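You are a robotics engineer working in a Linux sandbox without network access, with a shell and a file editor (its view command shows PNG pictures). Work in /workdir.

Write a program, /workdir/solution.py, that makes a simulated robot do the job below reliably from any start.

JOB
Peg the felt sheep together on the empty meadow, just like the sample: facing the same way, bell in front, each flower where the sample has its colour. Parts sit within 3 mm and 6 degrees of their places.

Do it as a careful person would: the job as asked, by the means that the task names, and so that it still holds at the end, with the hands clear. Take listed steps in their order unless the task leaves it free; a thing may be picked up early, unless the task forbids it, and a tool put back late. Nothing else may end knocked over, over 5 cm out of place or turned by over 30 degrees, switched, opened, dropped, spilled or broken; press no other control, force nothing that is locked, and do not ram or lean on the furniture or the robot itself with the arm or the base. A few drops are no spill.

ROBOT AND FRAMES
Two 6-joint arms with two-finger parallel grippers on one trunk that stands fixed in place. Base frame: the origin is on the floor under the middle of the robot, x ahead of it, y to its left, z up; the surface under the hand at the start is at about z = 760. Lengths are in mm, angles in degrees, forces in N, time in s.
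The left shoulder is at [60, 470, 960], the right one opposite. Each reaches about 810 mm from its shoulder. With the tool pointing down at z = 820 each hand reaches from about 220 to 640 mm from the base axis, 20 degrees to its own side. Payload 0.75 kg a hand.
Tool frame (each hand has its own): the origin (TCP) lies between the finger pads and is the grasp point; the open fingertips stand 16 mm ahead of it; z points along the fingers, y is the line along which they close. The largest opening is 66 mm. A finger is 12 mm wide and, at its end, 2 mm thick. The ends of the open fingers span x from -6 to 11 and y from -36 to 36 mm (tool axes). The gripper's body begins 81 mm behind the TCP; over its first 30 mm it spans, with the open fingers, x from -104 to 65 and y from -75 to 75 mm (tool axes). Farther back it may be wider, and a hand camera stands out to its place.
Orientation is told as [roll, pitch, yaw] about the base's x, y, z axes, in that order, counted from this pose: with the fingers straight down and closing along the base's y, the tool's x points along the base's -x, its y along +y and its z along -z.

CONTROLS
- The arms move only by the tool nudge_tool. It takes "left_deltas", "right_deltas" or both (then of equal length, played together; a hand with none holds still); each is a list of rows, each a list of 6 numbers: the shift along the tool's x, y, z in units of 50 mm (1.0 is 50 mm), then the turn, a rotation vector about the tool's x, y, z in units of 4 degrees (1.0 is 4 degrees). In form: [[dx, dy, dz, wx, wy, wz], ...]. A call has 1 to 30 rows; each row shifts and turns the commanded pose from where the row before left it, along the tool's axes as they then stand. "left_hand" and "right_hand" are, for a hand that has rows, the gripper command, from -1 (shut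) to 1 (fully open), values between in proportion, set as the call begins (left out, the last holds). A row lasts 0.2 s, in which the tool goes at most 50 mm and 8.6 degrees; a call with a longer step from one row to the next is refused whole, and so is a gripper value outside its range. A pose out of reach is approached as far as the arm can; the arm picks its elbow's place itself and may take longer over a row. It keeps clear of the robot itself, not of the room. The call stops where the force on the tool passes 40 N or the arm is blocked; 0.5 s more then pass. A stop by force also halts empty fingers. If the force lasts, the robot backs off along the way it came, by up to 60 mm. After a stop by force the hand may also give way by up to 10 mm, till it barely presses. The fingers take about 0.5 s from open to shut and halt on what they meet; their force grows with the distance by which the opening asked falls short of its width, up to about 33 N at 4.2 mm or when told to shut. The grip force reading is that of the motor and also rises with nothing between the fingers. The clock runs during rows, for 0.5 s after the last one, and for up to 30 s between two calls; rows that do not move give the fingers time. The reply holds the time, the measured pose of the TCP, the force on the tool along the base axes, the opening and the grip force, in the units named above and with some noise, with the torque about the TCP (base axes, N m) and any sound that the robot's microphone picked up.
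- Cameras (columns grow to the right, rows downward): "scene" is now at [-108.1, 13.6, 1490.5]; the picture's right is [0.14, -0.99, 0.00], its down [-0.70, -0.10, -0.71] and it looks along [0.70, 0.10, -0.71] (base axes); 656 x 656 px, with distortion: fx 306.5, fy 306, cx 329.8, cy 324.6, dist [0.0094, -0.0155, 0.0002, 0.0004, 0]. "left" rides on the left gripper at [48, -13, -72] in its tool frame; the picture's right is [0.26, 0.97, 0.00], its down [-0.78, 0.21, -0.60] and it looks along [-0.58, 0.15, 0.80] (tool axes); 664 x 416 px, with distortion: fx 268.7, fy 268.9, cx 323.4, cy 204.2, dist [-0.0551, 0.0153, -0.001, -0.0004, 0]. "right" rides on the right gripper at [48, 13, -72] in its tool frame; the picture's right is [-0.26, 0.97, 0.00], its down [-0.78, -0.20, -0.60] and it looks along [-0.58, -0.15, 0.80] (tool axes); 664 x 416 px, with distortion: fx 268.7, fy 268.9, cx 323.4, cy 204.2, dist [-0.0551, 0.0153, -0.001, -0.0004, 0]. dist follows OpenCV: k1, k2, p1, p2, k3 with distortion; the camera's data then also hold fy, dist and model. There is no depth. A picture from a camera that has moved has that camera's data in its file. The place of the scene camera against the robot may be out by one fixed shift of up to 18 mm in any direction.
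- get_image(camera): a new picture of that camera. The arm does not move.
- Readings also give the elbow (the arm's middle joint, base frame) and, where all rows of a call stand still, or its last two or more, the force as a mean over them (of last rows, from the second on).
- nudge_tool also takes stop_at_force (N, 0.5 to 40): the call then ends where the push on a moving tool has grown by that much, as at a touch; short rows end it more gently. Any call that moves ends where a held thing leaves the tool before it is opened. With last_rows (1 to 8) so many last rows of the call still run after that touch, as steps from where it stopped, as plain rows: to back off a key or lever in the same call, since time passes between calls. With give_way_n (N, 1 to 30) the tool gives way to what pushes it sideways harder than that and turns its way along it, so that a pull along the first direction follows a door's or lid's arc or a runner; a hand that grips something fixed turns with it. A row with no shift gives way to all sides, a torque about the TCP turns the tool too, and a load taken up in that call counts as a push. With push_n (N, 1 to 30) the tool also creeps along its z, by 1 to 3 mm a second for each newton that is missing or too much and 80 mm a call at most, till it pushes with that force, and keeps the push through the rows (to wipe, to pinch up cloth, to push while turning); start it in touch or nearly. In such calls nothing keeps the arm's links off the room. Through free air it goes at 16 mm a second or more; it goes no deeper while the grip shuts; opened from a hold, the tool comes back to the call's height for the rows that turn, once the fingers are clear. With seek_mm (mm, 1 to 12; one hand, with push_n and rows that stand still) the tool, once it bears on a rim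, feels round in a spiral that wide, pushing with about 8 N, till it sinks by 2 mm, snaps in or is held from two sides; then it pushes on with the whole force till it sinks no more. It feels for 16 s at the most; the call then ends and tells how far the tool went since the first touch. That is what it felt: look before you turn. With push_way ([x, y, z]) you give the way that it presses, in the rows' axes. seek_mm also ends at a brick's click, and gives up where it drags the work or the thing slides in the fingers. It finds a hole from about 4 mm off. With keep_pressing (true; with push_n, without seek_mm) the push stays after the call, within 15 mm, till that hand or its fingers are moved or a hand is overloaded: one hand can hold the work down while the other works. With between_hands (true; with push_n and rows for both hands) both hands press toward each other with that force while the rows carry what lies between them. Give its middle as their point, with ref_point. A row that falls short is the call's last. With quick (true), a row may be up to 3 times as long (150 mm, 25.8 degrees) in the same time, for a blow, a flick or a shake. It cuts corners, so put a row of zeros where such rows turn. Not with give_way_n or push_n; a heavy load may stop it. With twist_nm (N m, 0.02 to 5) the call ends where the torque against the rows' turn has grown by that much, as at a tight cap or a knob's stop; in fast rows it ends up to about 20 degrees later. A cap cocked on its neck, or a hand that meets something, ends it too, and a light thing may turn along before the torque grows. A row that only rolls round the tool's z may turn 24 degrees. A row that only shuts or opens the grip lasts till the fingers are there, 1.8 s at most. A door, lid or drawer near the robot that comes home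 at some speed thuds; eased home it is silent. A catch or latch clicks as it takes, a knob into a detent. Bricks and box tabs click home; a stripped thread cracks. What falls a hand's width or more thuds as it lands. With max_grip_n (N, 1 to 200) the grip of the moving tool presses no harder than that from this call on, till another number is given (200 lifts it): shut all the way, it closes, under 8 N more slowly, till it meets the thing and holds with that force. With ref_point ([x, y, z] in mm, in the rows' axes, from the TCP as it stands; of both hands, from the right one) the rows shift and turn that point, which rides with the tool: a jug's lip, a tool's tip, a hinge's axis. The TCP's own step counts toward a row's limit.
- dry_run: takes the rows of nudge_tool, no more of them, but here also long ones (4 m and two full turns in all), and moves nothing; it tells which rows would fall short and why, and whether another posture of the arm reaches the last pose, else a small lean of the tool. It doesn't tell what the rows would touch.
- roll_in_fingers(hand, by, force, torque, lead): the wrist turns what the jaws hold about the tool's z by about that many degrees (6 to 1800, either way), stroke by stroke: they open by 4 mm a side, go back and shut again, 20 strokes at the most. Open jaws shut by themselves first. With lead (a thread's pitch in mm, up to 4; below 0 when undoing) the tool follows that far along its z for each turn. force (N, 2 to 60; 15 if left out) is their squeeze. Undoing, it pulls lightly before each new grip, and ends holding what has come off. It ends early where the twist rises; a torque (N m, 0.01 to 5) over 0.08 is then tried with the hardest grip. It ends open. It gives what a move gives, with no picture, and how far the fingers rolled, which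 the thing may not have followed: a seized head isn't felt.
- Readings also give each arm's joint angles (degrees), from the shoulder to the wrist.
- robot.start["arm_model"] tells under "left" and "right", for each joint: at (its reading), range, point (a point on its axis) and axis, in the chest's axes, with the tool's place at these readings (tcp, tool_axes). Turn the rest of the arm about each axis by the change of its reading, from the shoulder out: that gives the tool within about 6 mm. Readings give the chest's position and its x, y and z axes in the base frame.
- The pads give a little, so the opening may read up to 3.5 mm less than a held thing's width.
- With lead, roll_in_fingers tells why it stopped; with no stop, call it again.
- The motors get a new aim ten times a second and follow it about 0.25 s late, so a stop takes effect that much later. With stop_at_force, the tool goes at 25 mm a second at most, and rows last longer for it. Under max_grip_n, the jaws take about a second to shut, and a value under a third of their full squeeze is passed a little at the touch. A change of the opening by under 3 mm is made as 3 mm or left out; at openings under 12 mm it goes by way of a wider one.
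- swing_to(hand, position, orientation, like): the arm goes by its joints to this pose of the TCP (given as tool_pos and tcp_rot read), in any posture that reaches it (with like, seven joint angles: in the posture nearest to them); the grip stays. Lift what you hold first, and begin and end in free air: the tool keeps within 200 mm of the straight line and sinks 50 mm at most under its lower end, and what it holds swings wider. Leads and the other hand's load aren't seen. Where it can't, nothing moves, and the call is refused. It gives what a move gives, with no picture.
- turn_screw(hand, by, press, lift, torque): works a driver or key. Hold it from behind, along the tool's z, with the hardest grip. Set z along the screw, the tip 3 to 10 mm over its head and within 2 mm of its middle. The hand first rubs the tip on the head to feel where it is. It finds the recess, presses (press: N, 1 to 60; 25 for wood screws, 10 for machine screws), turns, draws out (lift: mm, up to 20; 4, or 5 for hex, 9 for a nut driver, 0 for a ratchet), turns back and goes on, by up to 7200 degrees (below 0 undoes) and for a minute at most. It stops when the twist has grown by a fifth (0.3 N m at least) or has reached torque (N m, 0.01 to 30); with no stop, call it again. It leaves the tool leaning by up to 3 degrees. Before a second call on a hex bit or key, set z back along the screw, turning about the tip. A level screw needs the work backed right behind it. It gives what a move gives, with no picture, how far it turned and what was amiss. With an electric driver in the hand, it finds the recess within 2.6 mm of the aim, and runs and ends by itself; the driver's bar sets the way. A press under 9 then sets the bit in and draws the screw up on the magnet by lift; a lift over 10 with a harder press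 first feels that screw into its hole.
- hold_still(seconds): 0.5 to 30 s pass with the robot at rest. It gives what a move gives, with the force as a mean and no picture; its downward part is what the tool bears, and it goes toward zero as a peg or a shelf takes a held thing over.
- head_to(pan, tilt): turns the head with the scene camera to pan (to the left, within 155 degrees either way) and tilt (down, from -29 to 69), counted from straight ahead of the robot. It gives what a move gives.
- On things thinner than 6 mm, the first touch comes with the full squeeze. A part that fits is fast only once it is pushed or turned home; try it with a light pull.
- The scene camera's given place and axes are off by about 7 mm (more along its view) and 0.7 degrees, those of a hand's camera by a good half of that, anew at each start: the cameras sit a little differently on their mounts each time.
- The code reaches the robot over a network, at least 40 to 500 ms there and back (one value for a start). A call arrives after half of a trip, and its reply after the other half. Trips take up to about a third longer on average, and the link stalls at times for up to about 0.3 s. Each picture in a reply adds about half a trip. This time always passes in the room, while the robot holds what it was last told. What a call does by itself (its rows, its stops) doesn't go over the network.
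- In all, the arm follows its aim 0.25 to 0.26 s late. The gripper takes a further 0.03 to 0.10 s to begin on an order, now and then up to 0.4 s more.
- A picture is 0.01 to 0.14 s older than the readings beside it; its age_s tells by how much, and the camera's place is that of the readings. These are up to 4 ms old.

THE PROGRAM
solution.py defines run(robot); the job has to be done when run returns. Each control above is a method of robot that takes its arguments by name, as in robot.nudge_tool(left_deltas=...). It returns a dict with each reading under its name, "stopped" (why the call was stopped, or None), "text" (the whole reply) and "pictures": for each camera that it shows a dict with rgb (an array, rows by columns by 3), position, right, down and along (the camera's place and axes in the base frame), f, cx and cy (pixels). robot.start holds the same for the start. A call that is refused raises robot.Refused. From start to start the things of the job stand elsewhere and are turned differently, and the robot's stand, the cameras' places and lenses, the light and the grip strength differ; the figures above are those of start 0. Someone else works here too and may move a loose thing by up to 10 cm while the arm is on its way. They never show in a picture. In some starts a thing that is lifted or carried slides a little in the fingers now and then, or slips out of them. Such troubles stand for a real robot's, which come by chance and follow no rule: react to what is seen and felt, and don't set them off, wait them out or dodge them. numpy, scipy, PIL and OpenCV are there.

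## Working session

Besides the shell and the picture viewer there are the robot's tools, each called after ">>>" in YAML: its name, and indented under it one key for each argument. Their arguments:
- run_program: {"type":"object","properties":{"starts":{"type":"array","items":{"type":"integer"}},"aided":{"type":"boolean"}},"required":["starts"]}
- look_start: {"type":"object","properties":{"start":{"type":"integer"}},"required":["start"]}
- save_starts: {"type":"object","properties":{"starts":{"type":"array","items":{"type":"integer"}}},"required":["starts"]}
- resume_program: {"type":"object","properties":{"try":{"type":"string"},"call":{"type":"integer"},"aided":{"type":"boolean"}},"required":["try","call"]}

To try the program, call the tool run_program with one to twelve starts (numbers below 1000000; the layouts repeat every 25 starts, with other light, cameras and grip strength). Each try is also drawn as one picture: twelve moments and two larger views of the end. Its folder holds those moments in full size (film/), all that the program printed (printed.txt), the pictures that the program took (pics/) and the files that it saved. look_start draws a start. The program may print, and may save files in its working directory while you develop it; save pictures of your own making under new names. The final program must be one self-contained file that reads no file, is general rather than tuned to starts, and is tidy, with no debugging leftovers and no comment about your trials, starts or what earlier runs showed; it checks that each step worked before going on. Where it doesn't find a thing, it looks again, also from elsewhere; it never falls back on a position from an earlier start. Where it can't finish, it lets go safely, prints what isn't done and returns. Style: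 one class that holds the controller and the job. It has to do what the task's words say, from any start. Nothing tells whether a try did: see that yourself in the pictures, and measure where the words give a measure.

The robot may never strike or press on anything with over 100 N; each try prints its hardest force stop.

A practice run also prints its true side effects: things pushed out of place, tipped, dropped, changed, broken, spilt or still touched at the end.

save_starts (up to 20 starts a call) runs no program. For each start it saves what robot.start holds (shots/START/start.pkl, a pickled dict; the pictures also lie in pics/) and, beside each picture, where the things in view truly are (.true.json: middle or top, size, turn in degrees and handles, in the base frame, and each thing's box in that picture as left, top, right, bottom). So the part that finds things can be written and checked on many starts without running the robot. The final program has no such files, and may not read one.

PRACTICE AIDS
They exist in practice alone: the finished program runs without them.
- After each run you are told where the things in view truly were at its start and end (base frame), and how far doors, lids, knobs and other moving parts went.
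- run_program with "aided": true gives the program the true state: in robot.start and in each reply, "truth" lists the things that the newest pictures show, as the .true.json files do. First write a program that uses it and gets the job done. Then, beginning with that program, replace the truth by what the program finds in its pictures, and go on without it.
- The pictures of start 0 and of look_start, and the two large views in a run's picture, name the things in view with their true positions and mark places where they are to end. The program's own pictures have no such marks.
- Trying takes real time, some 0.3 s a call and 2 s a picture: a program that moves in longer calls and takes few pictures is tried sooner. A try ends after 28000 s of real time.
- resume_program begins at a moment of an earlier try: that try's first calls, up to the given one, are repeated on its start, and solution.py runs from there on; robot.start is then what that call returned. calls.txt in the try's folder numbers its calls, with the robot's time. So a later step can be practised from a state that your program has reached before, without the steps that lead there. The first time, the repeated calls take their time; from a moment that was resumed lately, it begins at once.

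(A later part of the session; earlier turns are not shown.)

```bash
cd /workdir && cat src/e_motion.py
```

```text
# ---------------------------------------------------------------- the robot and its job

GRIP_FRAME = shift(3.1, 0.0, -0.7)
CAMERA_MOUNT = {"left": twist([45.4, -13, -71.5, -31.15, -23.97, 72.42]),
                "right": twist([45.4, 13, -71.5, -25.68, -33.37, 100.78])}
JOINT_SAG = np.array([0.0, -0.8, -0.45, 0.0, 0.0, 0.0])
JOINT_FRICTION = np.array([0.37, 0.8, 0.4, 0.12, 0.12, 0.15])
OFFSET_DOUBT = np.array([2.0, 0.7, 0.7, 2.5, 2.5, 2.5])
LEVEL_DOUBT = (5, 5, 0.01, 0.01, 0.01, 8)
SURVEY_HEIGHT = 940.0
STANCES = [(0, 5, 0, 330, 140), (0, 35, 0, 260, 0), (40, 22, 30, 280, 0), (-40, 22, -30, 280, 0),
           (0, 15, 70, 310, 60), (0, 15, -70, 310, 60)]
CERTAIN, SURE, LIKELY, FAINT = 0.52, 0.43, 0.31, 0.2
RESTS_ON = {"body": ("leg",), "collar": ("body",), "head": ("collar", "body"), "ear": ("head",)}
MOST_LEAN, HOVER = 66.0, 35.0
OPEN_PLAY, RELEASE_PLAY, REST_SPARE = 11.0, 6.0, 3.0
RUBS = [(2.5, 4.0), (2.5, 4.0), (2.0, 6.0), (3.5, 4.5), (2.5, 7.0), (4.0, 5.5), (1.5, 5.0), (3.0, 6.0)]
SUNK = -2.2
MOST_TRIES = 10
FINE_JOINTS = [1, 3, 4]
TRAVEL_HEIGHTS = (860.0, 900.0, 945.0, 990.0, 1040.0)
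DODGES = np.array([[0, 0, 0, 0, 0, 0], [-8, -1, 0, 0, 0, 0], [0, -9, 16, 0, -7, 0], [-16, -7, 10, 0, -3, 0]], float)
CAMERA_TURNS = np.array([pointing(azimuth, lean, spin) for azimuth in range(0, 360, 15)
                         for lean in (2, 15, 28, 40, 52) for spin in (-80, -40, 0, 40, 80, 180)])


class Trouble(Exception):
    """A step did not work."""


class SheepBuilder:
    """The controller of the two arms and the job that they do."""

    def __init__(self, robot):
        self.robot = robot
        self.arms = {hand: arm_geometry(robot.start, hand) for hand in HANDS}
        self.ground, self.rack = Thing(part=None), Thing(part=None)
        self.stages, self.seats, self.loose, self.fixtures, self.table, self.failures = [], [], [], [], [], []
        self.last_spot = np.array([450.0, 0.0, TABLE])
        self.note(robot.start)
        for hand, arm in self.arms.items():
            arm.offsets, arm.mount, arm.holds = np.zeros(6), CAMERA_MOUNT[hand], None
            arm.sag = JOINT_SAG.copy()
            arm.aim = shift(*forward(arm, arm.joints + arm.sag)[2][:3, 3]) @ pointing(0, 0)

    # ------------------------------------------------------------ the arms

    def note(self, reply):
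        for hand, arm in self.arms.items():
            arm.joints = read_joints(arm, reply, hand)
            arm.opening = reply[hand + "_gripper_width"]
            if getattr(arm, "holds", None):
                arm.holds.pose = self.tool_at(hand) @ arm.holds.in_hand

    def tool_at(self, hand, joints=None):
        """Where the point between the fingers truly is at these readings."""
        arm = self.arms[hand]
        return forward(arm, (arm.joints if joints is None else joints) + arm.offsets)[2] @ GRIP_FRAME

    def joints_for(self, hand, poses):
        arm = self.arms[hand]
        return inverse(arm, poses @ inv(GRIP_FRAME)) - arm.offsets

    def strain(self, hand, poses, slack=0.0):
        """Grows as the arm nears a limit, a singular posture or the robot's base; infinite where it cannot go."""
        joints = self.joints_for(hand, poses)
        low, high = self.arms[hand].range.T
        room = np.minimum(joints - np.maximum(low + 6, [-99, -99, 24, -125, 10, -999]),
                          np.minimum(high - [6, 1.5, 6, 6, 6, 6], [99, 99, 150, 125, 999, 999]) - joints)
        room = np.concatenate([room, base_gap(poses)[..., None]], -1)
        with np.errstate(invalid="ignore"):
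            return np.where(np.all(room > -slack * np.array([1, 0.2, 3, 1, 1, 1, 1]), -1),
                            np.sum(ramp(room, np.array([20, 6, 20, 20, 20, 20, 15]), 0) ** 2, -1), np.inf)

    def limbs(self, hand, joints=None):
        """The gripper and the forearm as things."""
        arm = self.arms[hand]
        joints = arm.joints if joints is None else joints
        return [place(gripper(round(arm.opening * 2) / 2), self.tool_at(hand, joints)),
                place(FOREARM, forward(arm, joints + arm.offsets)[1])]

    def obstacles(self):
        """Points on everything that stands on the table."""
        return np.concatenate([np.zeros((0, 3))] + [cloud(thing) for thing in self.things])

    def other_arm(self, hand):
        held = self.arms[OTHER[hand]].holds
        return np.concatenate([cloud(limb) for limb in self.limbs(OTHER[hand]) + [held] * bool(held)])

    def room(self, hand, joints, points, enough=40.0):
        """How far the arm and what it holds stay from these points, the table and the robot's base."""
        limbs, held = self.limbs(hand, joints), self.arms[hand].holds
        if held:
            limbs.append(place(held.shape, limbs[0].pose @ held.in_hand))
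        return min(base_gap(limbs[0].pose) + 20, *(
            min(clearance(limb.shape, limb.pose, points, enough), lowest(limb.shape, limb.pose) - TABLE) for limb in limbs))

    # ------------------------------------------------------------ moving

    def drive(self, hand, aims, pace=30.0):
        """Aim the joints at one set of angles after another."""
        if not np.isfinite(aims).all():
            raise Trouble(f"the {hand} arm cannot reach")
        arm = self.arms[hand]
        poses = [arm.aim]
        for goal in forward(arm, aims)[2]:
            step = difference(goal, poses[-1])
            count = int(max(norm(step[:3]) / pace, norm(step[3:]) / 7.5)) + 1
            poses += [blend(poses[-1], goal, (k + 1) / count) for k in range(count)]
        for first in range(0, len(poses) - 1, 30):
            stretch = poses[first:first + 31]
            rows = [(untwist(inv(a) @ b) / [50, 50, 50, 4, 4, 4]).tolist() for a, b in zip(stretch, stretch[1:])]
            reply = self.robot.nudge_tool(**{hand + "_deltas": rows})
            self.note(reply)
            arm.aim, stop = stretch[-1], reply["stopped"] or "out of reach" * ("out of reach" in reply["text"])
            if stop:
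                arm.sag = JOINT_SAG.copy()
                arm.aim = forward(arm, arm.joints + arm.sag)[2]
            if arm.holds and ("left the tool" in stop or arm.opening < 0.15 * arm.holds.width):
                self.last_spot, part, arm.holds = np.r_[arm.holds.pose[:2, 3], TABLE], arm.holds, None
                raise Trouble(f"the {part.kind} part slipped out of the fingers")
            if stop:
                raise Trouble(f"the {hand} arm was stopped: {stop}")

    def follow(self, hand, path, pace=30.0, free=True):
        """Lead the joints along a path.

        Each joint is aimed beyond its goal by what its sag and friction hold back, and is then left in the middle
        of its friction. In free air, what a joint falls short by corrects its sag."""
        arm = self.arms[hand]
        path = np.vstack([arm.joints, path])
        aims = list(path[1:] + arm.sag + senses(path) * JOINT_FRICTION)
        self.drive(hand, aims + aims[-1:] * 3 + [path[-1] + arm.sag], pace)
        if free:
            gain = 0.6 if np.ptp(path, axis=0).max() > 3 else np.array([0.8, 0.5, 0.8, 0.3, 0.3, 0.3])
            arm.sag = np.clip(arm.sag + gain * np.clip(path[-1] - arm.joints, -0.8, 0.8), JOINT_SAG - 2, JOINT_SAG + 2)

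    def straight(self, hand, goal, pace=6.0, free=True, within=np.inf):
        """Move the tool along a straight line at so many mm a row, again if it does not end within so many mm."""
        if not np.isfinite(self.strain(hand, goal, 4)):
            raise Trouble(f"the {hand} arm cannot reach")
        for _ in range(3):
            start = self.tool_at(hand)
            step = difference(goal, start)
            count = int(max(norm(step[:3]), 3 * norm(step[3:])) / pace) + 1
            poses = np.array([blend(start, goal, (k + 1) / count) for k in range(count)])
            self.follow(hand, self.joints_for(hand, poses), free=free)
            if norm((self.tool_at(hand) - goal)[:3, 3]) < within:
                break

    def fine_path(self, hand, point, targets, joints):
        """Lead a point of the tool through nearby targets by the shoulder and the wrist alone.

        The other joints stay stuck in their friction, so they add no error."""
        path, steps = [], np.eye(6)[FINE_JOINTS]
        for target in targets:
            for _ in range(2):
                here, *moved = carry(self.tool_at(hand, joints + np.r_[np.zeros((1, 6)), 0.01 * steps]), [point])[:, 0]
                joints = joints + np.linalg.solve((moved - here).T / 0.01, target - here) @ steps
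            path.append(joints)
        if np.abs(path - self.arms[hand].joints).max() > 12:
            raise Trouble(f"the {hand} arm cannot make a fine move here")

    def edge(self, hand, point, targets, free=True):
        self.follow(hand, self.fine_path(hand, point, targets, self.arms[hand].joints), free=free)

    def routes(self, hand, goal):
        """Joint paths to a goal: straight if it is near, else over the work, ever higher and wider."""
        arm = self.arms[hand]

        def chain(*stops):
            return np.vstack([np.linspace(a, b, int(np.max(np.abs(b - a) / [2.2, 2, 3, 5, 5, 7])) + 2)[1:]
                              for a, b in zip(stops, stops[1:]) if np.any(a != b)] or [stops[0]])

        if norm((self.tool_at(hand, goal) - self.tool_at(hand))[:3, 3]) < 90:
            yield chain(arm.joints, goal)
        for dodge, height in itertools.product(DODGES, TRAVEL_HEIGHTS):
            level = np.vstack([arm.joints + dodge, chain(arm.joints + dodge, goal + dodge)])
            reach = self.tool_at(hand, level)[:, :3, 3] - arm.shoulder
            rise = np.arcsin((height - arm.shoulder[2]) / norm(reach)) - np.arcsin(reach[:, 2] / norm(reach))
            high = level - np.outer(np.degrees(np.maximum(rise, 0)), [0, 1, 0, 0, 0, 0])
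            yield np.vstack([chain(arm.joints, level[0], high[0])[:-1], high, chain(high[-1], level[-1], goal)])

    def free_route(self, hand, goal, points, give=0.0, margin=22.0):
        """The first route that keeps the margin, or less near its ends where those have less.

        If none does, the one that falls least short of it, by no more than the give."""
        ends, best = [self.arms[hand].joints, goal], None
        rooms = [self.room(hand, end, points, margin) - 3 for end in ends]
        for path in self.routes(hand, goal):
            spots, short = self.tool_at(hand, path)[:, :3, 3], 0.0
            needed = np.min([room + 0.1 * norm(spots - self.tool_at(hand, end)[:3, 3])
                             for room, end in zip(rooms, ends)] + [np.full(len(path), margin)], 0)
            for joints, need in zip(path, needed):
                short = max(short, need - self.room(hand, joints, points, margin))
                if short > give:
                    break
            else:
                best, give = path, short
                if not short:
                    break
        return best

    def travel(self, hand, pose):
        """Go to a pose through free air; the other arm makes way if it must and its hand is empty."""
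        if not np.isfinite(self.strain(hand, pose, 4)):
            raise Trouble(f"the {hand} arm cannot reach")
        goal, other, path = self.joints_for(hand, pose), self.other_arm(hand), None
        if self.room(hand, goal, other) > 20:
            path = self.free_route(hand, goal, np.r_[self.obstacles(), other], 2.0)
        if path is None and not self.arms[OTHER[hand]].holds:
            self.park(OTHER[hand])
            path = self.free_route(hand, goal, self.obstacles(), 10.0)
        if path is None:
            raise Trouble(f"the {hand} arm has no free way")
        self.follow(hand, path, 45.0)

    def park(self, hand):
        side = 1 if hand == "left" else -1
        goal = self.joints_for(hand, shift(330, 350 * side, 1030) @ pointing(-25 * side, 10))
        if np.abs(goal - self.arms[hand].joints).max() > 4:
            self.follow(hand, self.free_route(hand, goal, np.r_[self.obstacles(), self.other_arm(hand)], np.inf), 45.0)

    def grip(self, hand, opening, **options):
        """Open or shut the fingers with the arm at rest."""
        options[hand + "_hand"] = float(np.clip(2 * opening / FULL_OPEN - 1, -1, 1))
        self.note(self.robot.nudge_tool(**{hand + "_deltas": [[0.0] * 6] * 3}, **options))

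    # ------------------------------------------------------------ looking

    def look(self, hand):
        view = make_view(self.robot.get_image(camera=hand)["pictures"][hand], np.eye(4))
        view.hand, view.joints, view.others = hand, self.arms[hand].joints, self.limbs(OTHER[hand])
        view.own = self.limbs(hand)[0].shape[:4]
        return self.aimed(view)

    def aimed(self, view):
        """Give a view its camera's pose and the fingers that block it, as the arm is now known."""
        tool = self.tool_at(view.hand, view.joints)
        view.pose, view.fingers = tool @ self.arms[view.hand].mount, [place(view.own, tool)] + view.others
        return view

    def viewpoint(self, hand, sights, distance, penalty, seen=()):
        """A pose from which the hand's camera has a clear view of these points, if there is one.

        The penalty rates the direction from the points to the camera; the seen things do not count as in the way."""
        arm, target = self.arms[hand], np.mean(sights, 0)
        poses, costs = [], []
        for angle, farther in itertools.product((14, 32, 48), (1.0, 1.25, 1.55)):
            back = CAMERA_TURNS[:, :3, :3] @ turn("y", -angle)[:3, 2] * -1
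            pose = CAMERA_TURNS.copy()
            pose[:, :3, 3] = target + back * distance * farther - pose[:, :3, :3] @ arm.mount[:3, 3]
            effort = np.abs(np.nan_to_num(self.joints_for(hand, pose)) - arm.joints)[:, 3:].sum(1) / 500
            poses.append(pose)
            costs.append(self.strain(hand, pose) + penalty(back) + 1.5 * (farther - 1) + effort)
        poses, costs = np.concatenate(poses), np.concatenate(costs)
        costs[lowest(gripper(FULL_OPEN), poses) < TABLE + 40] = np.inf
        points, other = self.obstacles(), self.other_arm(hand)
        screens = [thing for thing in self.things if thing not in seen] + self.limbs(OTHER[hand])
        best = (None, np.inf)
        for k in np.argsort(costs)[:400]:
            if costs[k] >= best[1]:
                break
            joints, eye = self.joints_for(hand, poses[k]), carry(poses[k], arm.mount[:3, 3])
            if self.room(hand, joints, other, 30) >= 30 and self.room(hand, joints, points, 20) >= 20:
                cost = costs[k] + 4 * hidden(eye, sights, screens + [place(gripper(FULL_OPEN)[:4], poses[k])]).mean()
                if cost < best[1] and self.free_route(hand, joints, np.r_[points, other]) is not None:
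                    best = (poses[k], cost)
        return best[0]
```

```bash
cd /workdir && cat src/f_survey.py src/g_plan.py
```

```text
    # ------------------------------------------------------------ taking stock

    def stance(self, hand, target, swing, lean, spin, distance, back):
        """A pose high above the work from which the hand's camera takes in the target and what is round it."""
        arm, side = self.arms[hand], 1 if hand == "left" else -1
        outward = heading(target - arm.shoulder)
        pose = pointing(outward + swing * side, lean, spin * side)
        pose[:3, 3] = target - [back, 0, 0] - pose[:3, :3] @ (turn("y", -22)[:3, 2] * distance + arm.mount[:3, 3])
        pose[2, 3] += max(0, SURVEY_HEIGHT - lowest(gripper(FULL_OPEN), pose))
        poses = np.array([shift(*turn("z", outward)[:3, 0] * -step) @ pose for step in range(0, 400, 10)])
        return poses[np.argmin(np.maximum(self.strain(hand, poses), 0.9))]

    def overview(self, target, stances):
        views = []
        for hand in HANDS:
            self.park(OTHER[hand])
            for stance in stances:
                with contextlib.suppress(Trouble):
                    self.travel(hand, self.stance(hand, target, *stance))
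                    views.append(self.look(hand))
        return views

    def rough_meadows(self):
        """Rough poses of what may be the empty meadow, as the head sees it from one way after another."""
        for pan, tilt in ((0, 45), (25, 50), (-25, 50), (0, 30)):
            for hand in HANDS:
                self.park(hand)
            self.robot.head_to(pan=pan, tilt=tilt)
            picture = self.robot.get_image(camera="scene")["pictures"]["scene"]
            for patch in green_patches(make_view(picture, given_camera(picture)))[:1]:
                yield patch.pose

    def find_mount(self, hand, views):
        """Where the hand's camera sits, from the fingers in its pictures."""
        rig = Record(doubt=np.array([6, 6, 6, 0.4, 0.4, 0.4]), poses=lambda state: len(views) * [
            shift(*state[:3]) @ CAMERA_MOUNT[hand] @ twist(np.r_[0, 0, 0, state[3:]])])
        for view in views:
            view.pose, view.fingers = CAMERA_MOUNT[hand], []
        fit(views, [place(views[0].own, np.eye(4), [1e-3] * 6)], searches=(40, 25, 12, 6, 3, 2), rig=rig)
        self.arms[hand].mount = views[0].pose

    def calibrate(self, views, things, searches, others=()):
        """Fit these things together with the errors of the joint readings."""
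        begin = np.concatenate([self.arms[hand].offsets for hand in HANDS])

        def poses(state):
            for hand, offsets in zip(HANDS, (begin + state).reshape(2, 6)):
                self.arms[hand].offsets = offsets
            return [self.aimed(view).pose for view in views]

        fit(views, things, others, searches, Record(doubt=np.tile(OFFSET_DOUBT, 2), poses=poses))

    def calibrate_on_meadow(self, views, rough):
        """Calibrate cameras and arms; the meadow's rim is fitted first, then its holes either way round."""
        for hand, arm in self.arms.items():
            arm.offsets = np.zeros(6)
            self.find_mount(hand, [view for view in views if view.hand == hand])
        rim = place(MEADOW[:2], rough, (30, 30, 0.01, 0.01, 0.01, 15))
        self.calibrate(views, [rim], (45, 30, 18, 10, 5))
        tries = [place(MEADOW, rim.pose @ turn("z", angle), LEVEL_DOUBT) for angle in (0, 180)]
        for meadow in tries:
            fit(views, [meadow], searches=(5, 3))
        self.ground.part = max(tries, key=lambda thing: thing.match)
        self.calibrate(views, [self.ground.part], (4, 2.5))
        return self.ground.part.match > 0.7

    def read_sample(self, views):
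        """Learn from the sample which colour goes where and which way the sheep faces."""
        spots = [spots_of(views, colour, TABLE + 43, 10)[:3] for colour in COLOURS]
        fits = [(*align(FLOWER_HOLES, [seen[k] for k in order]), [COLOURS[k] for k in order])
                for seen in itertools.product(*spots) for order in itertools.permutations(range(4))]
        pose, errors, colours = min(fits, key=lambda found: found[1].max(), default=(None, np.array([np.inf]), None))
        if errors.max() > 4:
            return False
        ground = Thing(part=place(MEADOW, pose))
        ways = [sum(sheep_seats(ground, colours, facing), []) for facing in (0, 180)]
        heads = np.array([[carry(seat_pose(seat), KINDS["head"].middle) for seat in seats if seat.kind == "head"]
                          for seats in ways])
        facing = int(np.argmax(vote(views, "black", heads)))
        things = [ground.part] + [stand_in(seat) for seat in ways[facing]]
        points = carry(inv(pose), np.concatenate([cloud(thing)[::5] for thing in things]))
        self.fixtures = [place([piece(points[ConvexHull(points).vertices], None, like="sample")], pose)]
        self.stages = sheep_seats(self.ground, colours, 180 * facing)
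        self.seats = sum(self.stages, [])
        return True

    def begin(self):
        """Find the meadow, calibrate the arms on it and read the sample."""
        for rough in self.rough_meadows():
            views = self.overview(carry(rough, [0, 0, MEADOW_TOP]), STANCES)
            if self.calibrate_on_meadow(views, rough):
                break
        else:
            raise Trouble("the empty meadow is not in sight")
        for offset in ((130, -130, 0), (130, 130, 0), None):
            if self.read_sample(views):
                return views
            if offset:
                views += self.overview(self.ground.part.pose[:3, 3] + offset, STANCES[1:4])
        raise Trouble("the sample is not in sight")

    @property
    def built(self):
        return [seat.part for seat in [self.ground] + self.seats if seat.part]

    @property
    def things(self):
        return self.built + self.loose + self.fixtures + [self.rack.part] * bool(self.rack.part)

    def without(self, part):
        return [thing for thing in self.things if thing is not part]

    def scene_round(self, point, *but, reach=190):
        return [thing for thing in self.things if thing not in but and norm(thing.pose[:2, 3] - point[:2]) < reach
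                + 100 * (thing is self.rack.part)]

    def level_at(self, spot):
        """The height of the table, the rack or the meadow at a spot."""
        for support, top in ((self.rack.part, RACK_TOP), (self.ground.part, MEADOW_TOP)):
            if support and clearance(support.shape, support.pose, [[spot[0], spot[1], TABLE + 7]]) < 0:
                return TABLE + top
        return TABLE

    def refind_meadow(self, views):
        old = self.ground.part.pose
        shape = merged(self.built, old)
        found = recognise(best_views(views, carry(old, [0, 0, 20]), []), shape, [old], [], doubt=LEVEL_DOUBT, reach=15)
        if found.rating < SURE:
            for spot in [spot for spot in spots_of(views, "grass", TABLE + MEADOW_TOP, 55)[:3]
                         if norm(spot - self.fixtures[0].pose[:3, 3]) > 90]:
                poses = [shift(*spot[:2], TABLE) @ turn("z", yaw) for yaw in range(0, 360, 15)]
                found = max(found, recognise(best_views(views, spot, []), shape, poses, [], doubt=LEVEL_DOUBT, reach=35),
                            key=lambda thing: thing.rating)
        if found.rating > LIKELY:
            move_with(self.built, found.pose)

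    def check_seats(self, views):
        """See which of the seats that were worked on hold their part; one that sits badly counts as loose.

        A part that was once seen to sit well keeps its seat unless it is clearly seen to have left it.
        Gives the seats whose part cannot be made out."""
        unseen = []
        for seat in sorted(self.seats, key=lambda seat: bool(seat.part)):
            covered = any(other.part and seat.kind in RESTS_ON.get(other.kind, ()) for other in self.seats)
            if seat.tries and seat.base.part and not covered:
                old, seat.part = seat.part, None
                poses = [old.pose] if old else list(seat_pose(seat) @ symmetries(seat.kind)[:4])
                poses += [shift(z=z) @ pose for z in (5, 10) for pose in poses]
                part = self.recognise_part(views, seat.kind, poses, seat_floor(seat), (3, 3, 3, 4, 4, 4), 4)
                if part.rating < (SURE if old else LIKELY):
                    seat.part = old
                    unseen += [seat] * (bool(old) and part.rating < LIKELY)
                elif sits_well(seat, part.pose, 1.6 if old or seat.tries > 3 else 1.2):
                    seat.part = old or part
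                else:
                    self.loose.append(part)
        return unseen

    def recognise_part(self, views, kind, poses, floor=-np.inf, doubt=(5, 5, 1.5, 2, 2, 12), reach=8):
        """A part fitted from the likeliest of these poses; if it seems to rest on a level, it is laid exactly on it."""
        middle = carry(poses[0], KINDS[kind].middle)
        scene = self.scene_round(middle)
        part = recognise(best_views(views, middle, scene), SHAPES[kind], poses, scene, floor, doubt, reach)
        if part.rating:
            middle = carry(part.pose, KINDS[kind].middle)
            gap = lowest(part.shape, part.pose) - self.level_at(middle)
            part.pose = shift(z=-gap * (abs(gap) < 5)) @ part.pose
            part.kind, part.upset = kind, bool(part.pose[2, 2] < 0.7)
            part.rating *= self.unclaimed(middle)
        return part

    def unclaimed(self, point):
        return all(clearance(thing.shape, thing.pose, [point]) > 2 for thing in self.things)

    def wanted(self, kind):
        return (sum(seat.kind == kind and not seat.part for seat in self.seats)
                - sum(part.kind == kind for part in self.loose))

    def find_loose(self, views, kind, fallen, count, enough):
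        """Add up to so many parts of a kind that rest in the usual way, or in any way and on anything."""
        info, found, full = KINDS[kind], [], len(self.loose) + count
        racked = kind in RACKED and not fallen
        tilts, doubt = (info.usual + info.fallen, (5, 5, 4, 12, 12, 12)) if fallen else (info.usual, (5, 5, 1.5, 2, 2, 12))
        heights = np.unique([round(carry(resting(kind, [tilt], np.zeros(2), 0, 360)[0], info.middle)[2] / 8) * 8
                             for tilt in tilts])
        for level, height in itertools.product((TABLE, TABLE + RACK_TOP, TABLE + MEADOW_TOP) if fallen else
                                               (TABLE + RACK_FLOOR * racked,), heights):
            spots = [spot for spot in spots_of(views, info.stuff, level + height, info.radius)
                     if self.unclaimed(spot) and (not fallen or self.level_at(spot) == level)]
            for spot in spots[:count + 3]:
                if len(self.loose) < full:
                    poses = [pose for pose in resting(kind, tilts, spot, level)
                             if abs(carry(pose, info.middle)[2] - spot[2]) < 6]
                    part = self.recognise_part(views, kind, poses, TABLE + RACK_TOP + 2 if racked else -np.inf,
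                                               doubt, info.radius)
                    (self.loose if part.rating > (CERTAIN if fallen else SURE) else found).append(part)
        for part in sorted(found, key=lambda part: -part.rating):
            if len(self.loose) < full and part.rating > enough and self.unclaimed(carry(part.pose, info.middle)):
                self.loose.append(part)
        return len(self.loose) == full

    def find_rack(self):
        """The rack, from the legs and flowers that stand in it."""
        racked = [part for part in self.loose if part.kind in RACKED and np.isfinite(part.floor)]
        holes = [np.array(RACK_WIDE_HOLES if part.kind == "leg" else RACK_FLOWER_HOLES) for part in racked]
        spots = np.array([part.pose[:3, 3] for part in racked])
        best = []
        for i, j in itertools.combinations(range(len(racked)), 2):
            for pair in itertools.product(holes[i], holes[j]):
                local = carry(inv(align(pair, spots[[i, j]])[0]), spots)[:, :2]
                matches = [(hole, spot) for mine, at, spot in zip(holes, local, spots) for hole in mine if norm(hole - at) < 3]
                best = max(best, matches, key=len)
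        if len(best) > 4 or (len(best) > 2 and not self.rack.part):
            self.rack.part = place(RACK, align(*zip(*best))[0])

    def find_sign(self, views):
        for spot in [spot for spot in spots_of(views, "wool", TABLE + 14, 22) if self.unclaimed(spot)][:3]:
            poses = [shift(*spot[:2], TABLE) @ turn("z", yaw) for yaw in range(0, 180, 15)]
            sign = recognise(best_views(views, spot, self.things), SIGN, poses, self.things, reach=30)
            if sign.rating > LIKELY:
                self.fixtures[1:] = [sign]
                return

    def take_stock(self, views):
        """Find where everything is now, looking again from elsewhere while a part is missing."""
        middle = self.ground.part.pose[:3, 3]
        targets = [self.last_spot, middle + [-170, 0, 0], middle + [0, 200, 0], middle + [0, -200, 0]]
        known, self.loose = self.loose, []
        self.refind_meadow(views)
        unseen = self.check_seats(views)
        for old in known:
            part = self.recognise_part(views, old.kind, [old.pose], old.floor, reach=5)
            if part.rating > SURE and self.wanted(old.kind) > 0:
                self.loose.append(part)
        while True:
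            for fallen, kind in itertools.product((False, True), KINDS):
                if self.wanted(kind) > 0:
                    lenient = len(targets) < 4 if fallen else kind in RACKED
                    self.find_loose(views, kind, fallen, self.wanted(kind), LIKELY if lenient else SURE)
                if kind == "leg":
                    self.find_rack()
            if not targets or not any(self.wanted(kind) > 0 for kind in KINDS):
                break
            views = views + self.overview(targets.pop(0), STANCES[1:4])
        for seat in unseen:
            if self.find_loose(views, seat.kind, True, 1, CERTAIN):
                seat.part = None
        if len(self.fixtures) < 2:
            self.find_sign(views)
        self.table += [thing.pose[:2, 3] for thing in self.things]

    # ------------------------------------------------------------ choosing grasps
    # Tables of costs have one row for each hand and one column for each grasp.

    def reach_cost(self, hand, poses):
        """What it costs to hold the tool at these poses and a little above them; a stretched arm is less steady."""
        costs, lean = np.full(len(poses), np.inf), angle_between(poses[:, :3, 2], np.array(DOWN))
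        fair = np.flatnonzero(lean < MOST_LEAN)
        fair = fair[lowest(GRIPPER_BODY, poses[fair]) > TABLE + 5]
        costs[fair] = self.strain(hand, poses[fair]) + (lean[fair] / 50) ** 2 + ramp(lean[fair], 58, MOST_LEAN)
        fair = np.isfinite(costs)
        costs[fair] += (0.5 * self.strain(hand, shift(z=HOVER) @ poses[fair])
                        + 3 * ramp(self.joints_for(hand, poses[fair])[:, 2], 65, 25) ** 2)
        return costs

    def hold_costs(self, land, poses, widths, play=OPEN_PLAY, spare=0.0):
        """What it costs to hold these widths with the tool at these poses, among the things of a relief."""
        costs = np.array([self.reach_cost(hand, poses) for hand in HANDS])
        fair = np.isfinite(costs).any(0)
        if fair.any():
            costs[:, fair] += room_cost(land, poses[fair], np.broadcast_to(widths, fair.shape)[fair], play, spare)[0]
        return costs

    def seat_costs(self, land, seat, grasps):
        """What it costs to fill a seat with these grasps, for each of the part's symmetries."""
        tools = (seat_pose(seat) @ symmetries(seat.kind)[:, None] @ grasps.pose).reshape(-1, 4, 4)
        keys = tools.reshape(-1, 16) @ np.sqrt(np.arange(2, 18))
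        _, first, same = np.unique(keys.round(5), return_index=True, return_inverse=True)
        count = len(grasps.width)
        costs = self.hold_costs(land, tools[first], grasps.width[first % count], RELEASE_PLAY, seat.depth - seat.peck)
        return costs[:, same].reshape(2, -1, count)

    def onward_costs(self, seat, things):
        """What it costs to fill a seat among these things."""
        return self.seat_costs(relief(things), seat, GRASPS[seat.kind]).min(1)

    def own_costs(self, kind):
        """What each grasp of a kind costs by itself; one like a grasp that has failed costs more."""
        grasps = GRASPS[kind]
        return grasps.cost + sum(1.5 * ramp(norm((grasps.pose - pose)[:, :3, 1:3].reshape(-1, 6)), 0.6, 0.2)
                                 for failed, pose in self.failures if failed == kind)

    def pick_costs(self, part, also=()):
        """What it costs to take a part."""
        land, grasps = relief(self.without(part) + list(also)), GRASPS[part.kind]
        return self.hold_costs(land, part.pose @ grasps.pose, grasps.width) + self.own_costs(part.kind)

    def order_of(self, seats, earlier):
        """An order for the seats of a stage in which those filled first are least in the way."""
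        def cost_as_last(seat):
            others = [stand_in(other) for other in earlier + seats if other is not seat]
            return np.min(self.onward_costs(seat, self.built + others) + GRASPS[seat.kind].cost) + 0.5 * (seat.kind in COLOURS)

        seats, order = list(seats), []
        while len(seats) > 1:
            order.insert(0, min(seats, key=cost_as_last))
            seats.remove(order[0])
        return seats + order

    def free_spots(self, things, count=8):
        """Places on the table, well apart, that are far from these things and near the robot."""
        table = ConvexHull(self.table).equations
        grid = np.stack(np.meshgrid(np.arange(240, 660, 15), np.arange(-330, 330, 15)), -1).reshape(-1, 2)
        grid = grid[(grid @ table[:, :2].T + table[:, 2]).max(1) < -5]
        room = KDTree(np.concatenate([cloud(thing)[:, :2] for thing in things])).query(grid)[0]
        spots = []
        for spot in grid[np.argsort(0.1 * norm(grid - [360, 0]) - np.minimum(room, 60))]:
            if all(norm(spot - other) > 65 for other in spots):
                spots.append(spot)
        return [np.r_[spot, TABLE] for spot in spots[:count]]

    def rests_for(self, part, things, land):
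        """Free places where a part can be put down on its way: poses on the table or the rack, and seats in the rack."""
        kind, info, rack, rests = part.kind, KINDS[part.kind], self.rack.part, []
        spots, points = self.free_spots(things), thinned(SHAPES[kind], 12)
        if rack and kind in ("body", "head", "collar"):
            spots += list(carry(rack.pose, [(x, 0, RACK_TOP) for x in (19, 78, 138)]))
        for tilts, step, cost in ((info.usual * (kind not in PEGGED), 15, 0.0),
                                  (info.fallen * (part.upset or kind == "tuft"), 20, 2.0)):
            for spot in spots:
                rests += [Record(pose=pose, seat=None, cost=cost) for pose in resting(kind, tilts, spot, spot[2], step)
                          if headroom(land, carry(pose, points))[MARGINS.index(10)] > -10.5]
        holes = RACK_WIDE_HOLES if kind in ("leg", "ear") else RACK_NARROW_HOLES if kind in PEGGED else []
        for hole, yaw in itertools.product(holes if rack else (), range(0, 360, 15)):
            seat = new_seat(kind, self.rack, shift(*hole, RACK_FLOOR + (kind == "ear")) @ turn("z", yaw), 9)
            if all(norm(thing.pose[:2, 3] - seat_pose(seat)[:2, 3]) > 30 for thing in self.loose if thing is not part):
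                rests.append(Record(pose=seat_pose(seat), seat=seat, cost=1.0))
        return rests

    def detours(self, part, onward, hop=HOP, also=()):
        """The rests for a part, what it costs to get on from each, and the costs of going by way of the best one.

        The way from a rest may lead over further rests; each time the part is put down costs a hop."""
        things, grasps, own = self.without(part) + list(also), GRASPS[part.kind], self.own_costs(part.kind)
        land = relief(things)
        rests = self.rests_for(part, things, land)
        holds = np.array([self.hold_costs(land, rest.pose @ grasps.pose, grasps.width)
                          for rest in rests]).reshape(-1, *onward.shape)
        costs = np.full(onward.shape, np.inf)
        for _ in range(3):
            values = (holds + own + np.minimum(onward, costs)).min((1, 2)) + [hop + rest.cost for rest in rests]
            costs = (holds + values[:, None, None]).min(0, initial=np.inf)
        return Record(land=land, rests=rests, values=values, costs=costs)

    def best_rest(self, hand, detours, spare=REST_SPARE):
        """The best place to put down the part in the fingers."""
        part, best = self.arms[hand].holds, Record(cost=np.inf)
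        for rest, value in zip(detours.rests, np.minimum(detours.values, 30)):
            turns = symmetries(part.kind) if part.kind in PEGGED else np.eye(4)[None]
            tools = rest.pose @ turns @ inv(part.in_hand)
            costs = self.hold_costs(detours.land, tools, part.width, RELEASE_PLAY, spare)[HANDS.index(hand)] + value
            if costs.min() < best.cost:
                best = Record(cost=costs.min(), rest=rest, symmetry=turns[np.argmin(costs)], land=detours.land)
        return best

    def choose_way(self, seat, onward):
        """The part, the hand and the grasp with which to begin filling a seat."""
        picks = {part: self.pick_costs(part) for part in self.loose if part.kind == seat.kind}
        hop, ideal = hop_cost(seat), np.min(onward + GRASPS[seat.kind].cost)
        best = min((best_way(part, costs + onward) for part, costs in picks.items()),
                   key=lambda way: way.cost, default=Record(cost=np.inf))
        for part in sorted(picks, key=lambda part: picks[part].min())[:2]:
            if best.cost > hop + 1 + picks[part].min() + ideal:
                detours = self.detours(part, onward, hop)
                best = min(best, best_way(part, picks[part] + detours.costs, detours), key=lambda way: way.cost)
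        return best

    def held_way(self, hand, seat, onward, detours):
        """How the part in the fingers goes on: into its seat, or to a rest, with one of its symmetries."""
        part = self.arms[hand].holds
        hold = Record(pose=inv(part.in_hand)[None], width=np.array([part.width]))
        costs = self.seat_costs(relief(self.things), seat, hold)[HANDS.index(hand), :, 0]
        way = Record(cost=costs.min(), rest=Record(seat=seat), symmetry=symmetries(part.kind)[np.argmin(costs)])
        if way.cost > hop_cost(seat) + 3 + np.min(onward + GRASPS[part.kind].cost):
            detours = detours or self.detours(part, onward, hop_cost(seat))
            way = min(way, self.best_rest(hand, detours), key=lambda way: way.cost)
        return way
```

```bash
cd /workdir && cat src/h_job.py
```

```text
    # ------------------------------------------------------------ handling a part

    def above(self, hand, pose, least_lift):
        """The pose, raised till the gripper is clear with its fingers wide open or with what they hold."""
        held = self.arms[hand].holds
        points = np.r_[finger_points(pose, self.arms[hand].opening if held else FULL_OPEN), carry(pose, BODY_POINTS)]
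        if held:
            points = np.r_[points, cloud(place(held.shape, pose @ held.in_hand))]
        return shift(z=max(least_lift, -headroom(relief(self.things), points)[MARGINS.index(10 if held else 5.5)])) @ pose

    def spot(self, views, part, doubt, reach):
        """Find a part again near where it was."""
        found = recognise(views, part.shape, [part.pose], self.scene_round(part.pose[:3, 3], part), part.floor, doubt, reach)
        if found.rating < FAINT or found.match < 0.4:
            raise Trouble(f"the {part.kind} part is not where it should be")
        part.pose = found.pose

    def pick(self, way):
        """Take a part, looking at it from afar and from near, and lift it clear."""
        hand, part, arm = way.hand, way.part, self.arms[way.hand]
        self.last_spot, planned = part.pose[:3, 3], part.pose
        self.travel(hand, self.above(hand, part.pose @ way.pose @ shift(z=-15), HOVER))
        far = self.look(hand)
        self.spot([far], part, (5, 5, 1.5, 2, 2, 6), 14)
        if norm((part.pose - planned)[:3, 3]) > 10:
            return False
        self.grip(hand, way.width + OPEN_PLAY)
        self.straight(hand, withdrawn(part.pose @ way.pose, 14), 8)
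        views = [self.look(hand), far]
        self.spot(views[:1], part, (2, 2, 1.5, 1, 1, 3), 4)
        part.doubt = np.array([2, 2, 2.5, 2, 2, 4])
        fit(views, [part], self.scene_round(part.pose[:3, 3], part), (4, 2.5, 2),
            loose_rig(views, part.pose[:3, 3], (0.7, 0.7, 0.7, 0.15, 0.15, 0.15)))
        tool = part.pose @ way.pose
        self.straight(hand, withdrawn(tool, 5), 5, within=3)
        self.edge(hand, np.zeros(3), [withdrawn(tool, 2)[:3, 3], tool[:3, 3]], free=False)
        for _ in range(2):
            miss = (self.tool_at(hand) - tool)[:3, 3]
            if norm(miss) > 1.5:
                self.edge(hand, np.zeros(3), [tool[:3, 3]], free=miss[2] < 4)
        in_hand = inv(self.tool_at(hand)) @ part.pose
        self.grip(hand, 0, max_grip_n=KINDS[part.kind].squeeze)
        if not 0.4 * way.width < arm.opening < way.width + 4:
            self.release(hand, way.width + OPEN_PLAY)
            raise Trouble(f"the fingers missed the {part.kind} part")
        self.loose.remove(part)
        part.in_hand = shift(y=-carry(in_hand, way.point)[1]) @ in_hand
        part.pivot = inv(part.in_hand) @ shift(*carry(part.in_hand, way.point))
        part.width, part.floor, arm.holds = way.width, -np.inf, part
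        if arm.opening < way.width - 2.5:
            part.shape = squashed(part.shape, way.point, way.pose[:3, 1], (arm.opening + 1) / way.width)
        self.straight(hand, shift(z=14) @ self.tool_at(hand), 4, free=False)
        self.straight(hand, self.above(hand, self.tool_at(hand), 16), 8)
        self.check_hold(hand)
        return True

    def check_hold(self, hand):
        """See how the part sits in the fingers, which may have turned it."""
        part, view = self.arms[hand].holds, self.look(hand)
        scene, tries = self.scene_round(part.pose[:3, 3]), []
        for angle in (0, -18, 18):
            trial = place(part.shape, part.pose @ part.pivot @ turn("y", angle) @ inv(part.pivot), (1, 0.5, 1, 4, 8, 4))
            trial.pivot = part.pivot
            fit([view], [trial], scene, (8, 5, 3, 2))
            tries.append((rate([view], trial, scene) * (0.85 * (trial.count > 40) if angle else 1), trial.pose))
        part.pose = max(tries, key=lambda found: found[0])[1]
        part.in_hand = inv(self.tool_at(hand)) @ part.pose

    def release(self, hand, opening):
        """Open the fingers, draw them up and away, and open them fully."""
        arm = self.arms[hand]
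        part, arm.holds = arm.holds, None
        if part:
            part.shape, part.pivot = SHAPES[part.kind], shift(*SHAPES[part.kind][0].centre)
            self.loose.append(part)
        self.grip(hand, opening)
        self.straight(hand, withdrawn(self.tool_at(hand), 14), 4, free=False)
        self.straight(hand, self.above(hand, self.tool_at(hand) @ shift(z=-15), 15), 8)
        self.grip(hand, FULL_OPEN)

    def put_down(self, hand, way):
        """Put the held part into the seat or on the place that a way leads to, and see that it stays there."""
        part = self.arms[hand].holds
        if not np.isfinite(way.cost):
            raise Trouble(f"the {part.kind} part has nowhere to go")
        if way.rest.seat:
            return self.insert(hand, way.rest.seat, way.symmetry)
        tool, info = way.rest.pose @ way.symmetry @ inv(part.in_hand), KINDS[part.kind]
        self.lay(hand, shift(z=room_cost(way.land, tool, part.width, RELEASE_PLAY)[1]) @ tool)
        self.loose.remove(part)
        middle, view = carry(way.rest.pose, info.middle), self.look(hand)
        for poses in ([way.rest.pose], resting(part.kind, info.usual + info.fallen, middle, self.level_at(middle))):
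            found = self.recognise_part([view], part.kind, poses, reach=12)
            if found.rating > SURE:
                return self.loose.append(found)
        raise Trouble(f"the {part.kind} part is not where it was put")

    def lay(self, hand, tool):
        """Bring the tool down to a pose from above and let go."""
        self.last_spot = np.r_[tool[:2, 3], TABLE]
        self.travel(hand, self.above(hand, tool, 25))
        self.straight(hand, shift(z=5) @ tool)
        self.edge(hand, np.zeros(3), [tool[:3, 3] + [0, 0, z] for z in (3, 1, -1)], free=False)
        self.release(hand, self.arms[hand].holds.width + RELEASE_PLAY)

    def group_of(self, seat):
        """The meadow or the rack that a seat belongs to, and all that stands on it."""
        if seat.base is not self.rack:
            return self.built
        return [self.rack.part] + [part for part in self.loose if self.level_at(part.pose[:3, 3]) == TABLE + RACK_TOP]

    def watch(self, hand, seat, earlier):
        """Set the other hand's camera where it sees the part meet its seat from the side, but not from earlier directions.

        Gives the direction from the seat to that camera."""
        other, side, tip = OTHER[hand], self.tool_at(hand)[:3, 1], carry(self.arms[hand].holds.pose, seat.tip)

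        def penalty(back):
            return (2 * (1 - np.abs(back @ side)) + 3 * np.abs(back[:, 2] - 0.4)
                    + sum(2 * ramp(back @ direction, 0.8, 0.97) for direction in earlier))

        sights = np.r_[mouth(seat) + ring(7, z=1, count=6), tip + ring(7, z=4, count=6), [tip + [0, 0, 12]]]
        pose = self.viewpoint(other, sights, 140, penalty, [seat.base.part])
        if pose is not None:
            self.travel(other, pose)
        direction = carry(self.tool_at(other), self.arms[other].mount[:3, 3]) - mouth(seat)
        return direction / norm(direction)

    def measure(self, hand, seat, part):
        """Fit the work, and then a seat's base and the part at it, to the pictures of both hands."""
        views = [self.look(hand), self.look(OTHER[hand])]
        base, centre, held = seat.base.part, mouth(seat), self.arms[hand].holds
        group = [thing for thing in self.group_of(seat) if thing is not part]
        others = self.scene_round(centre, part, *group)
        base.shape = STANDING_BODY if base.shape is BODY else base.shape
        whole = place(merged(group, group[0].pose), group[0].pose, (4, 4, 3, 1, 1, 2))
        whole.pivot = shift(*carry(inv(whole.pose), centre))
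        fit(views, [whole], others + [part], (14, 8, 4), loose_rig(views, centre, (3, 3, 3, 0.4, 0.4, 0.4)))
        if whole.match < 0.25:
            raise Trouble(f"the place of the {part.kind} part is not where it should be")
        move_with(group, whole.pose)
        if base is group[0]:
            base, rest = whole, []
            whole.doubt = np.array([1.5, 1.5, 1.5, 0.5, 0.5, 1])
        else:
            rest = [place(merged([thing for thing in group if thing is not base], whole.pose), whole.pose, [1e-3] * 6)]
            base.doubt = np.array([1.5, 1.5, 0.7, 1.5, 1.5, 2.5])
        if not held:
            part.pose = seat_pose(seat) @ part.on_seat
        part.doubt = np.array([1.5, 0.7, 1.5, 3, 6, 3] if held else [1.5, 1.5, 3, 4, 4, 4])
        fit(views, [base, part] + rest, others, (12,) * (part.kind == "body") + (8, 5, 3, 2),
            loose_rig(views, centre, (1.5, 1.5, 1.5, 0.3, 0.3, 0.3)))
        move_with(group, whole.pose)
        if part.match < 0.3:
            raise Trouble(f"the {part.kind} part is not seen where it should be")
        if held:
            part.in_hand = inv(self.tool_at(hand)) @ part.pose
        return views

    def tip_offset(self, hand, seat):
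        """Where the held part's peg or hole is, from the mouth of its seat."""
        return carry(self.arms[hand].holds.pose, seat.tip) - mouth(seat)

    def rub(self, hand, seat, radius, depth):
        """Press the held part lightly on its seat's mouth and lead it round ever wider loops till it sinks in.

        The arm gives under the push, so each loop is aimed against the drift so far."""
        arm = self.arms[hand]
        tip = carry(arm.holds.in_hand, seat.tip)
        self.edge(hand, tip, [mouth(seat, 2)])
        start, path, aim = arm.joints, [arm.joints], mouth(seat, -depth)
        press = np.r_[np.outer([depth + 1, depth - 1, 0.4 * depth], UP), ring(0.4 * radius, count=4)]
        for offsets in [press] + [ring(share * radius, count=5) for share in (0.7, 0.85, 1.0)]:
            last, path = path[-1], self.fine_path(hand, tip, aim + np.r_[offsets, np.zeros((2, 3))], start)
            ways = senses(np.vstack([last, path]))
            ways[:, 1] = 1
            self.drive(hand, path + arm.sag + ways * JOINT_FRICTION)
            offset = self.tip_offset(hand, seat)
            if offset[2] < SUNK:
                break
            aim = aim - offset * [0.8, 0.8, 0]
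        self.drive(hand, [path[-1] + arm.sag])

    def lower(self, hand, seat, goal):
        """Lower the held part till its peg or hole is this high over its seat's mouth; tells whether it went down."""
        heights = np.linspace(self.tip_offset(hand, seat)[2], goal, int(seat.depth / 2.5) + 1)[1:]
        self.edge(hand, carry(self.arms[hand].holds.in_hand, seat.tip), [mouth(seat, z) for z in heights], free=False)
        return self.tip_offset(hand, seat)[2] < max(goal / 2, -7)

    def insert(self, hand, seat, symmetry):
        """Bring the held part over a seat, rub it in, lower it, let go and see where it is."""
        part, directions = self.arms[hand].holds, []

        def tool(height):
            return shift(z=height) @ seat_pose(seat) @ symmetry @ inv(part.in_hand)

        self.last_spot = np.r_[mouth(seat)[:2], TABLE]
        self.travel(hand, self.above(hand, tool(seat.depth), 25))
        self.straight(hand, tool(seat.depth + 9))
        for count, (radius, depth) in enumerate(RUBS):
            if count != 1:
                directions.append(self.watch(hand, seat, directions[-2:]))
                self.measure(hand, seat, part)
            cost, short = room_cost(relief(self.things), tool(0), part.width, RELEASE_PLAY, seat.depth - seat.peck + 1)
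            if not np.isfinite(cost + self.strain(hand, tool(0), 4)):
                raise Trouble(f"the {part.kind} part sits badly in the fingers")
            self.straight(hand, tool(seat.depth + 4), 3, within=3)
            self.measure(hand, seat, part)
            self.rub(hand, seat, radius, depth)
            self.measure(hand, seat, part)
            if self.tip_offset(hand, seat)[2] < SUNK and self.lower(hand, seat, (short or -1) - seat.depth):
                break
            self.straight(hand, shift(z=5 - min(self.tip_offset(hand, seat)[2], 0)) @ self.tool_at(hand), 3, free=False)
        else:
            raise Trouble(f"the {part.kind} part does not go in")
        self.release(hand, part.width + RELEASE_PLAY)
        part.pose, part.on_seat, part.floor, part.upset = seat_pose(seat) @ symmetry, symmetry, seat_floor(seat), False
        self.measure(hand, seat, part)
        group = self.group_of(seat)
        level = shift(*group[0].pose[:2, 3], TABLE) @ turn("z", heading(group[0].pose[:2, 0]))
        move_with(group + [part] * (part not in group), level)

    # ------------------------------------------------------------ the job

    def advance(self, seat):
        """Take a part and put it into a seat, or down where it can be taken better."""
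        onward = self.onward_costs(seat, self.things)
        way = self.choose_way(seat, onward)
        if not np.isfinite(way.cost):
            raise Trouble(f"no {seat.kind} part is in reach")
        self.failures.append((seat.kind, way.pose))
        if self.pick(way):
            part, then = way.part, self.held_way(way.hand, seat, onward, way.detours)
            self.put_down(way.hand, then)
            if then.rest.seat is seat:
                if part.match < 0.45 or not sits_well(seat, part.pose):
                    raise Trouble(f"the {seat.kind} part does not sit well")
                self.loose.remove(part)
                seat.part = part
        self.failures.pop()

    def fetch_early(self, part):
        """Bring a part nearer if the growing sheep would stand in the way to it."""
        seat = [seat for seat in self.seats if seat.kind == part.kind][-1]
        sheep, picks = [stand_in(other) for other in self.seats[:self.seats.index(seat)]], self.pick_costs(part)
        if self.pick_costs(part, sheep).min() > picks.min() + 2:
            detours = self.detours(part, self.onward_costs(seat, self.built + sheep), also=sheep)
            way = best_way(part, picks + detours.costs)
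            if np.isfinite(way.cost) and self.pick(way):
                self.put_down(way.hand, self.best_rest(way.hand, detours))

    def put_away(self, hand):
        """Put down the held part where it can be taken again, or else anyhow on a free place of the table."""
        part = self.arms[hand].holds
        seat = next(seat for seat in self.seats if seat.kind == part.kind and not seat.part)
        with contextlib.suppress(Trouble):
            self.straight(hand, self.above(hand, self.tool_at(hand), 20), free=False)
            self.check_hold(hand)
            self.put_down(hand, self.best_rest(hand, self.detours(part, self.onward_costs(seat, self.things)), 6.0))
        for spot, lean in itertools.product(self.free_spots(self.things), (10, 35)):
            if self.arms[hand].holds:
                tool = shift(*spot) @ pointing(heading(spot - self.arms[hand].shoulder), lean)
                low = min(lowest(part.shape, tool @ part.in_hand), lowest(gripper(FULL_OPEN), tool))
                with contextlib.suppress(Trouble):
                    self.lay(hand, shift(z=TABLE + 1 - low) @ tool)

    def let_go(self):
        """Put down what a hand still holds, and leave both hands open and clear."""
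        for hand, arm in self.arms.items():
            if arm.holds:
                self.put_away(hand)
            if arm.holds or arm.opening < FULL_OPEN - 3:
                self.release(hand, arm.opening + RELEASE_PLAY)

    def review(self):
        self.let_go()
        self.take_stock(self.overview(self.ground.part.pose[:3, 3], STANCES[:4]))

    def attempt(self, step, *arguments):
        """Do a step; if it does not work, let go and take stock again."""
        for step in [functools.partial(step, *arguments)] + [self.review] * 3:
            try:
                return step()
            except (Trouble, self.robot.Refused) as trouble:
                print(f"{trouble}; looking again")
        raise Trouble("the arms cannot go on")

    def next_seat(self):
        """The first empty seat that has all that it rests on, and has not been given up."""
        for seat in self.seats:
            needs = RESTS_ON.get(seat.kind, ())
            if not seat.part and seat.base.part and seat.tries < MOST_TRIES and all(
                    other.part for other in self.seats if other.kind in needs):
                return seat
        return None

    def build(self):
        """Find everything, fill one seat after another, and look the sheep over."""
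        self.take_stock(self.begin())
        self.seats = []
        for stage in self.stages:
            self.seats += self.order_of(stage, self.seats)
        for part in [part for part in self.loose if part.kind not in RACKED]:
            if part in self.loose:
                self.attempt(self.fetch_early, part)
        while seat := self.next_seat():
            seat.tries += 1
            self.attempt(self.advance, seat)
            if not self.next_seat():
                self.attempt(self.review)

    def work(self):
        """Do the job as far as it goes, take the hands away and tell how it went."""
        for step in (self.build, self.let_go, lambda: self.park("left"), lambda: self.park("right")):
            try:
                step()
            except (Trouble, self.robot.Refused) as trouble:
                print(trouble)
        missing = [seat.kind for seat in self.seats if not seat.part] if self.seats else ["the whole sheep"]
        print("not done: " + ", ".join(missing) if missing else "the sheep is finished")


def run(robot):
    SheepBuilder(robot).work()
```

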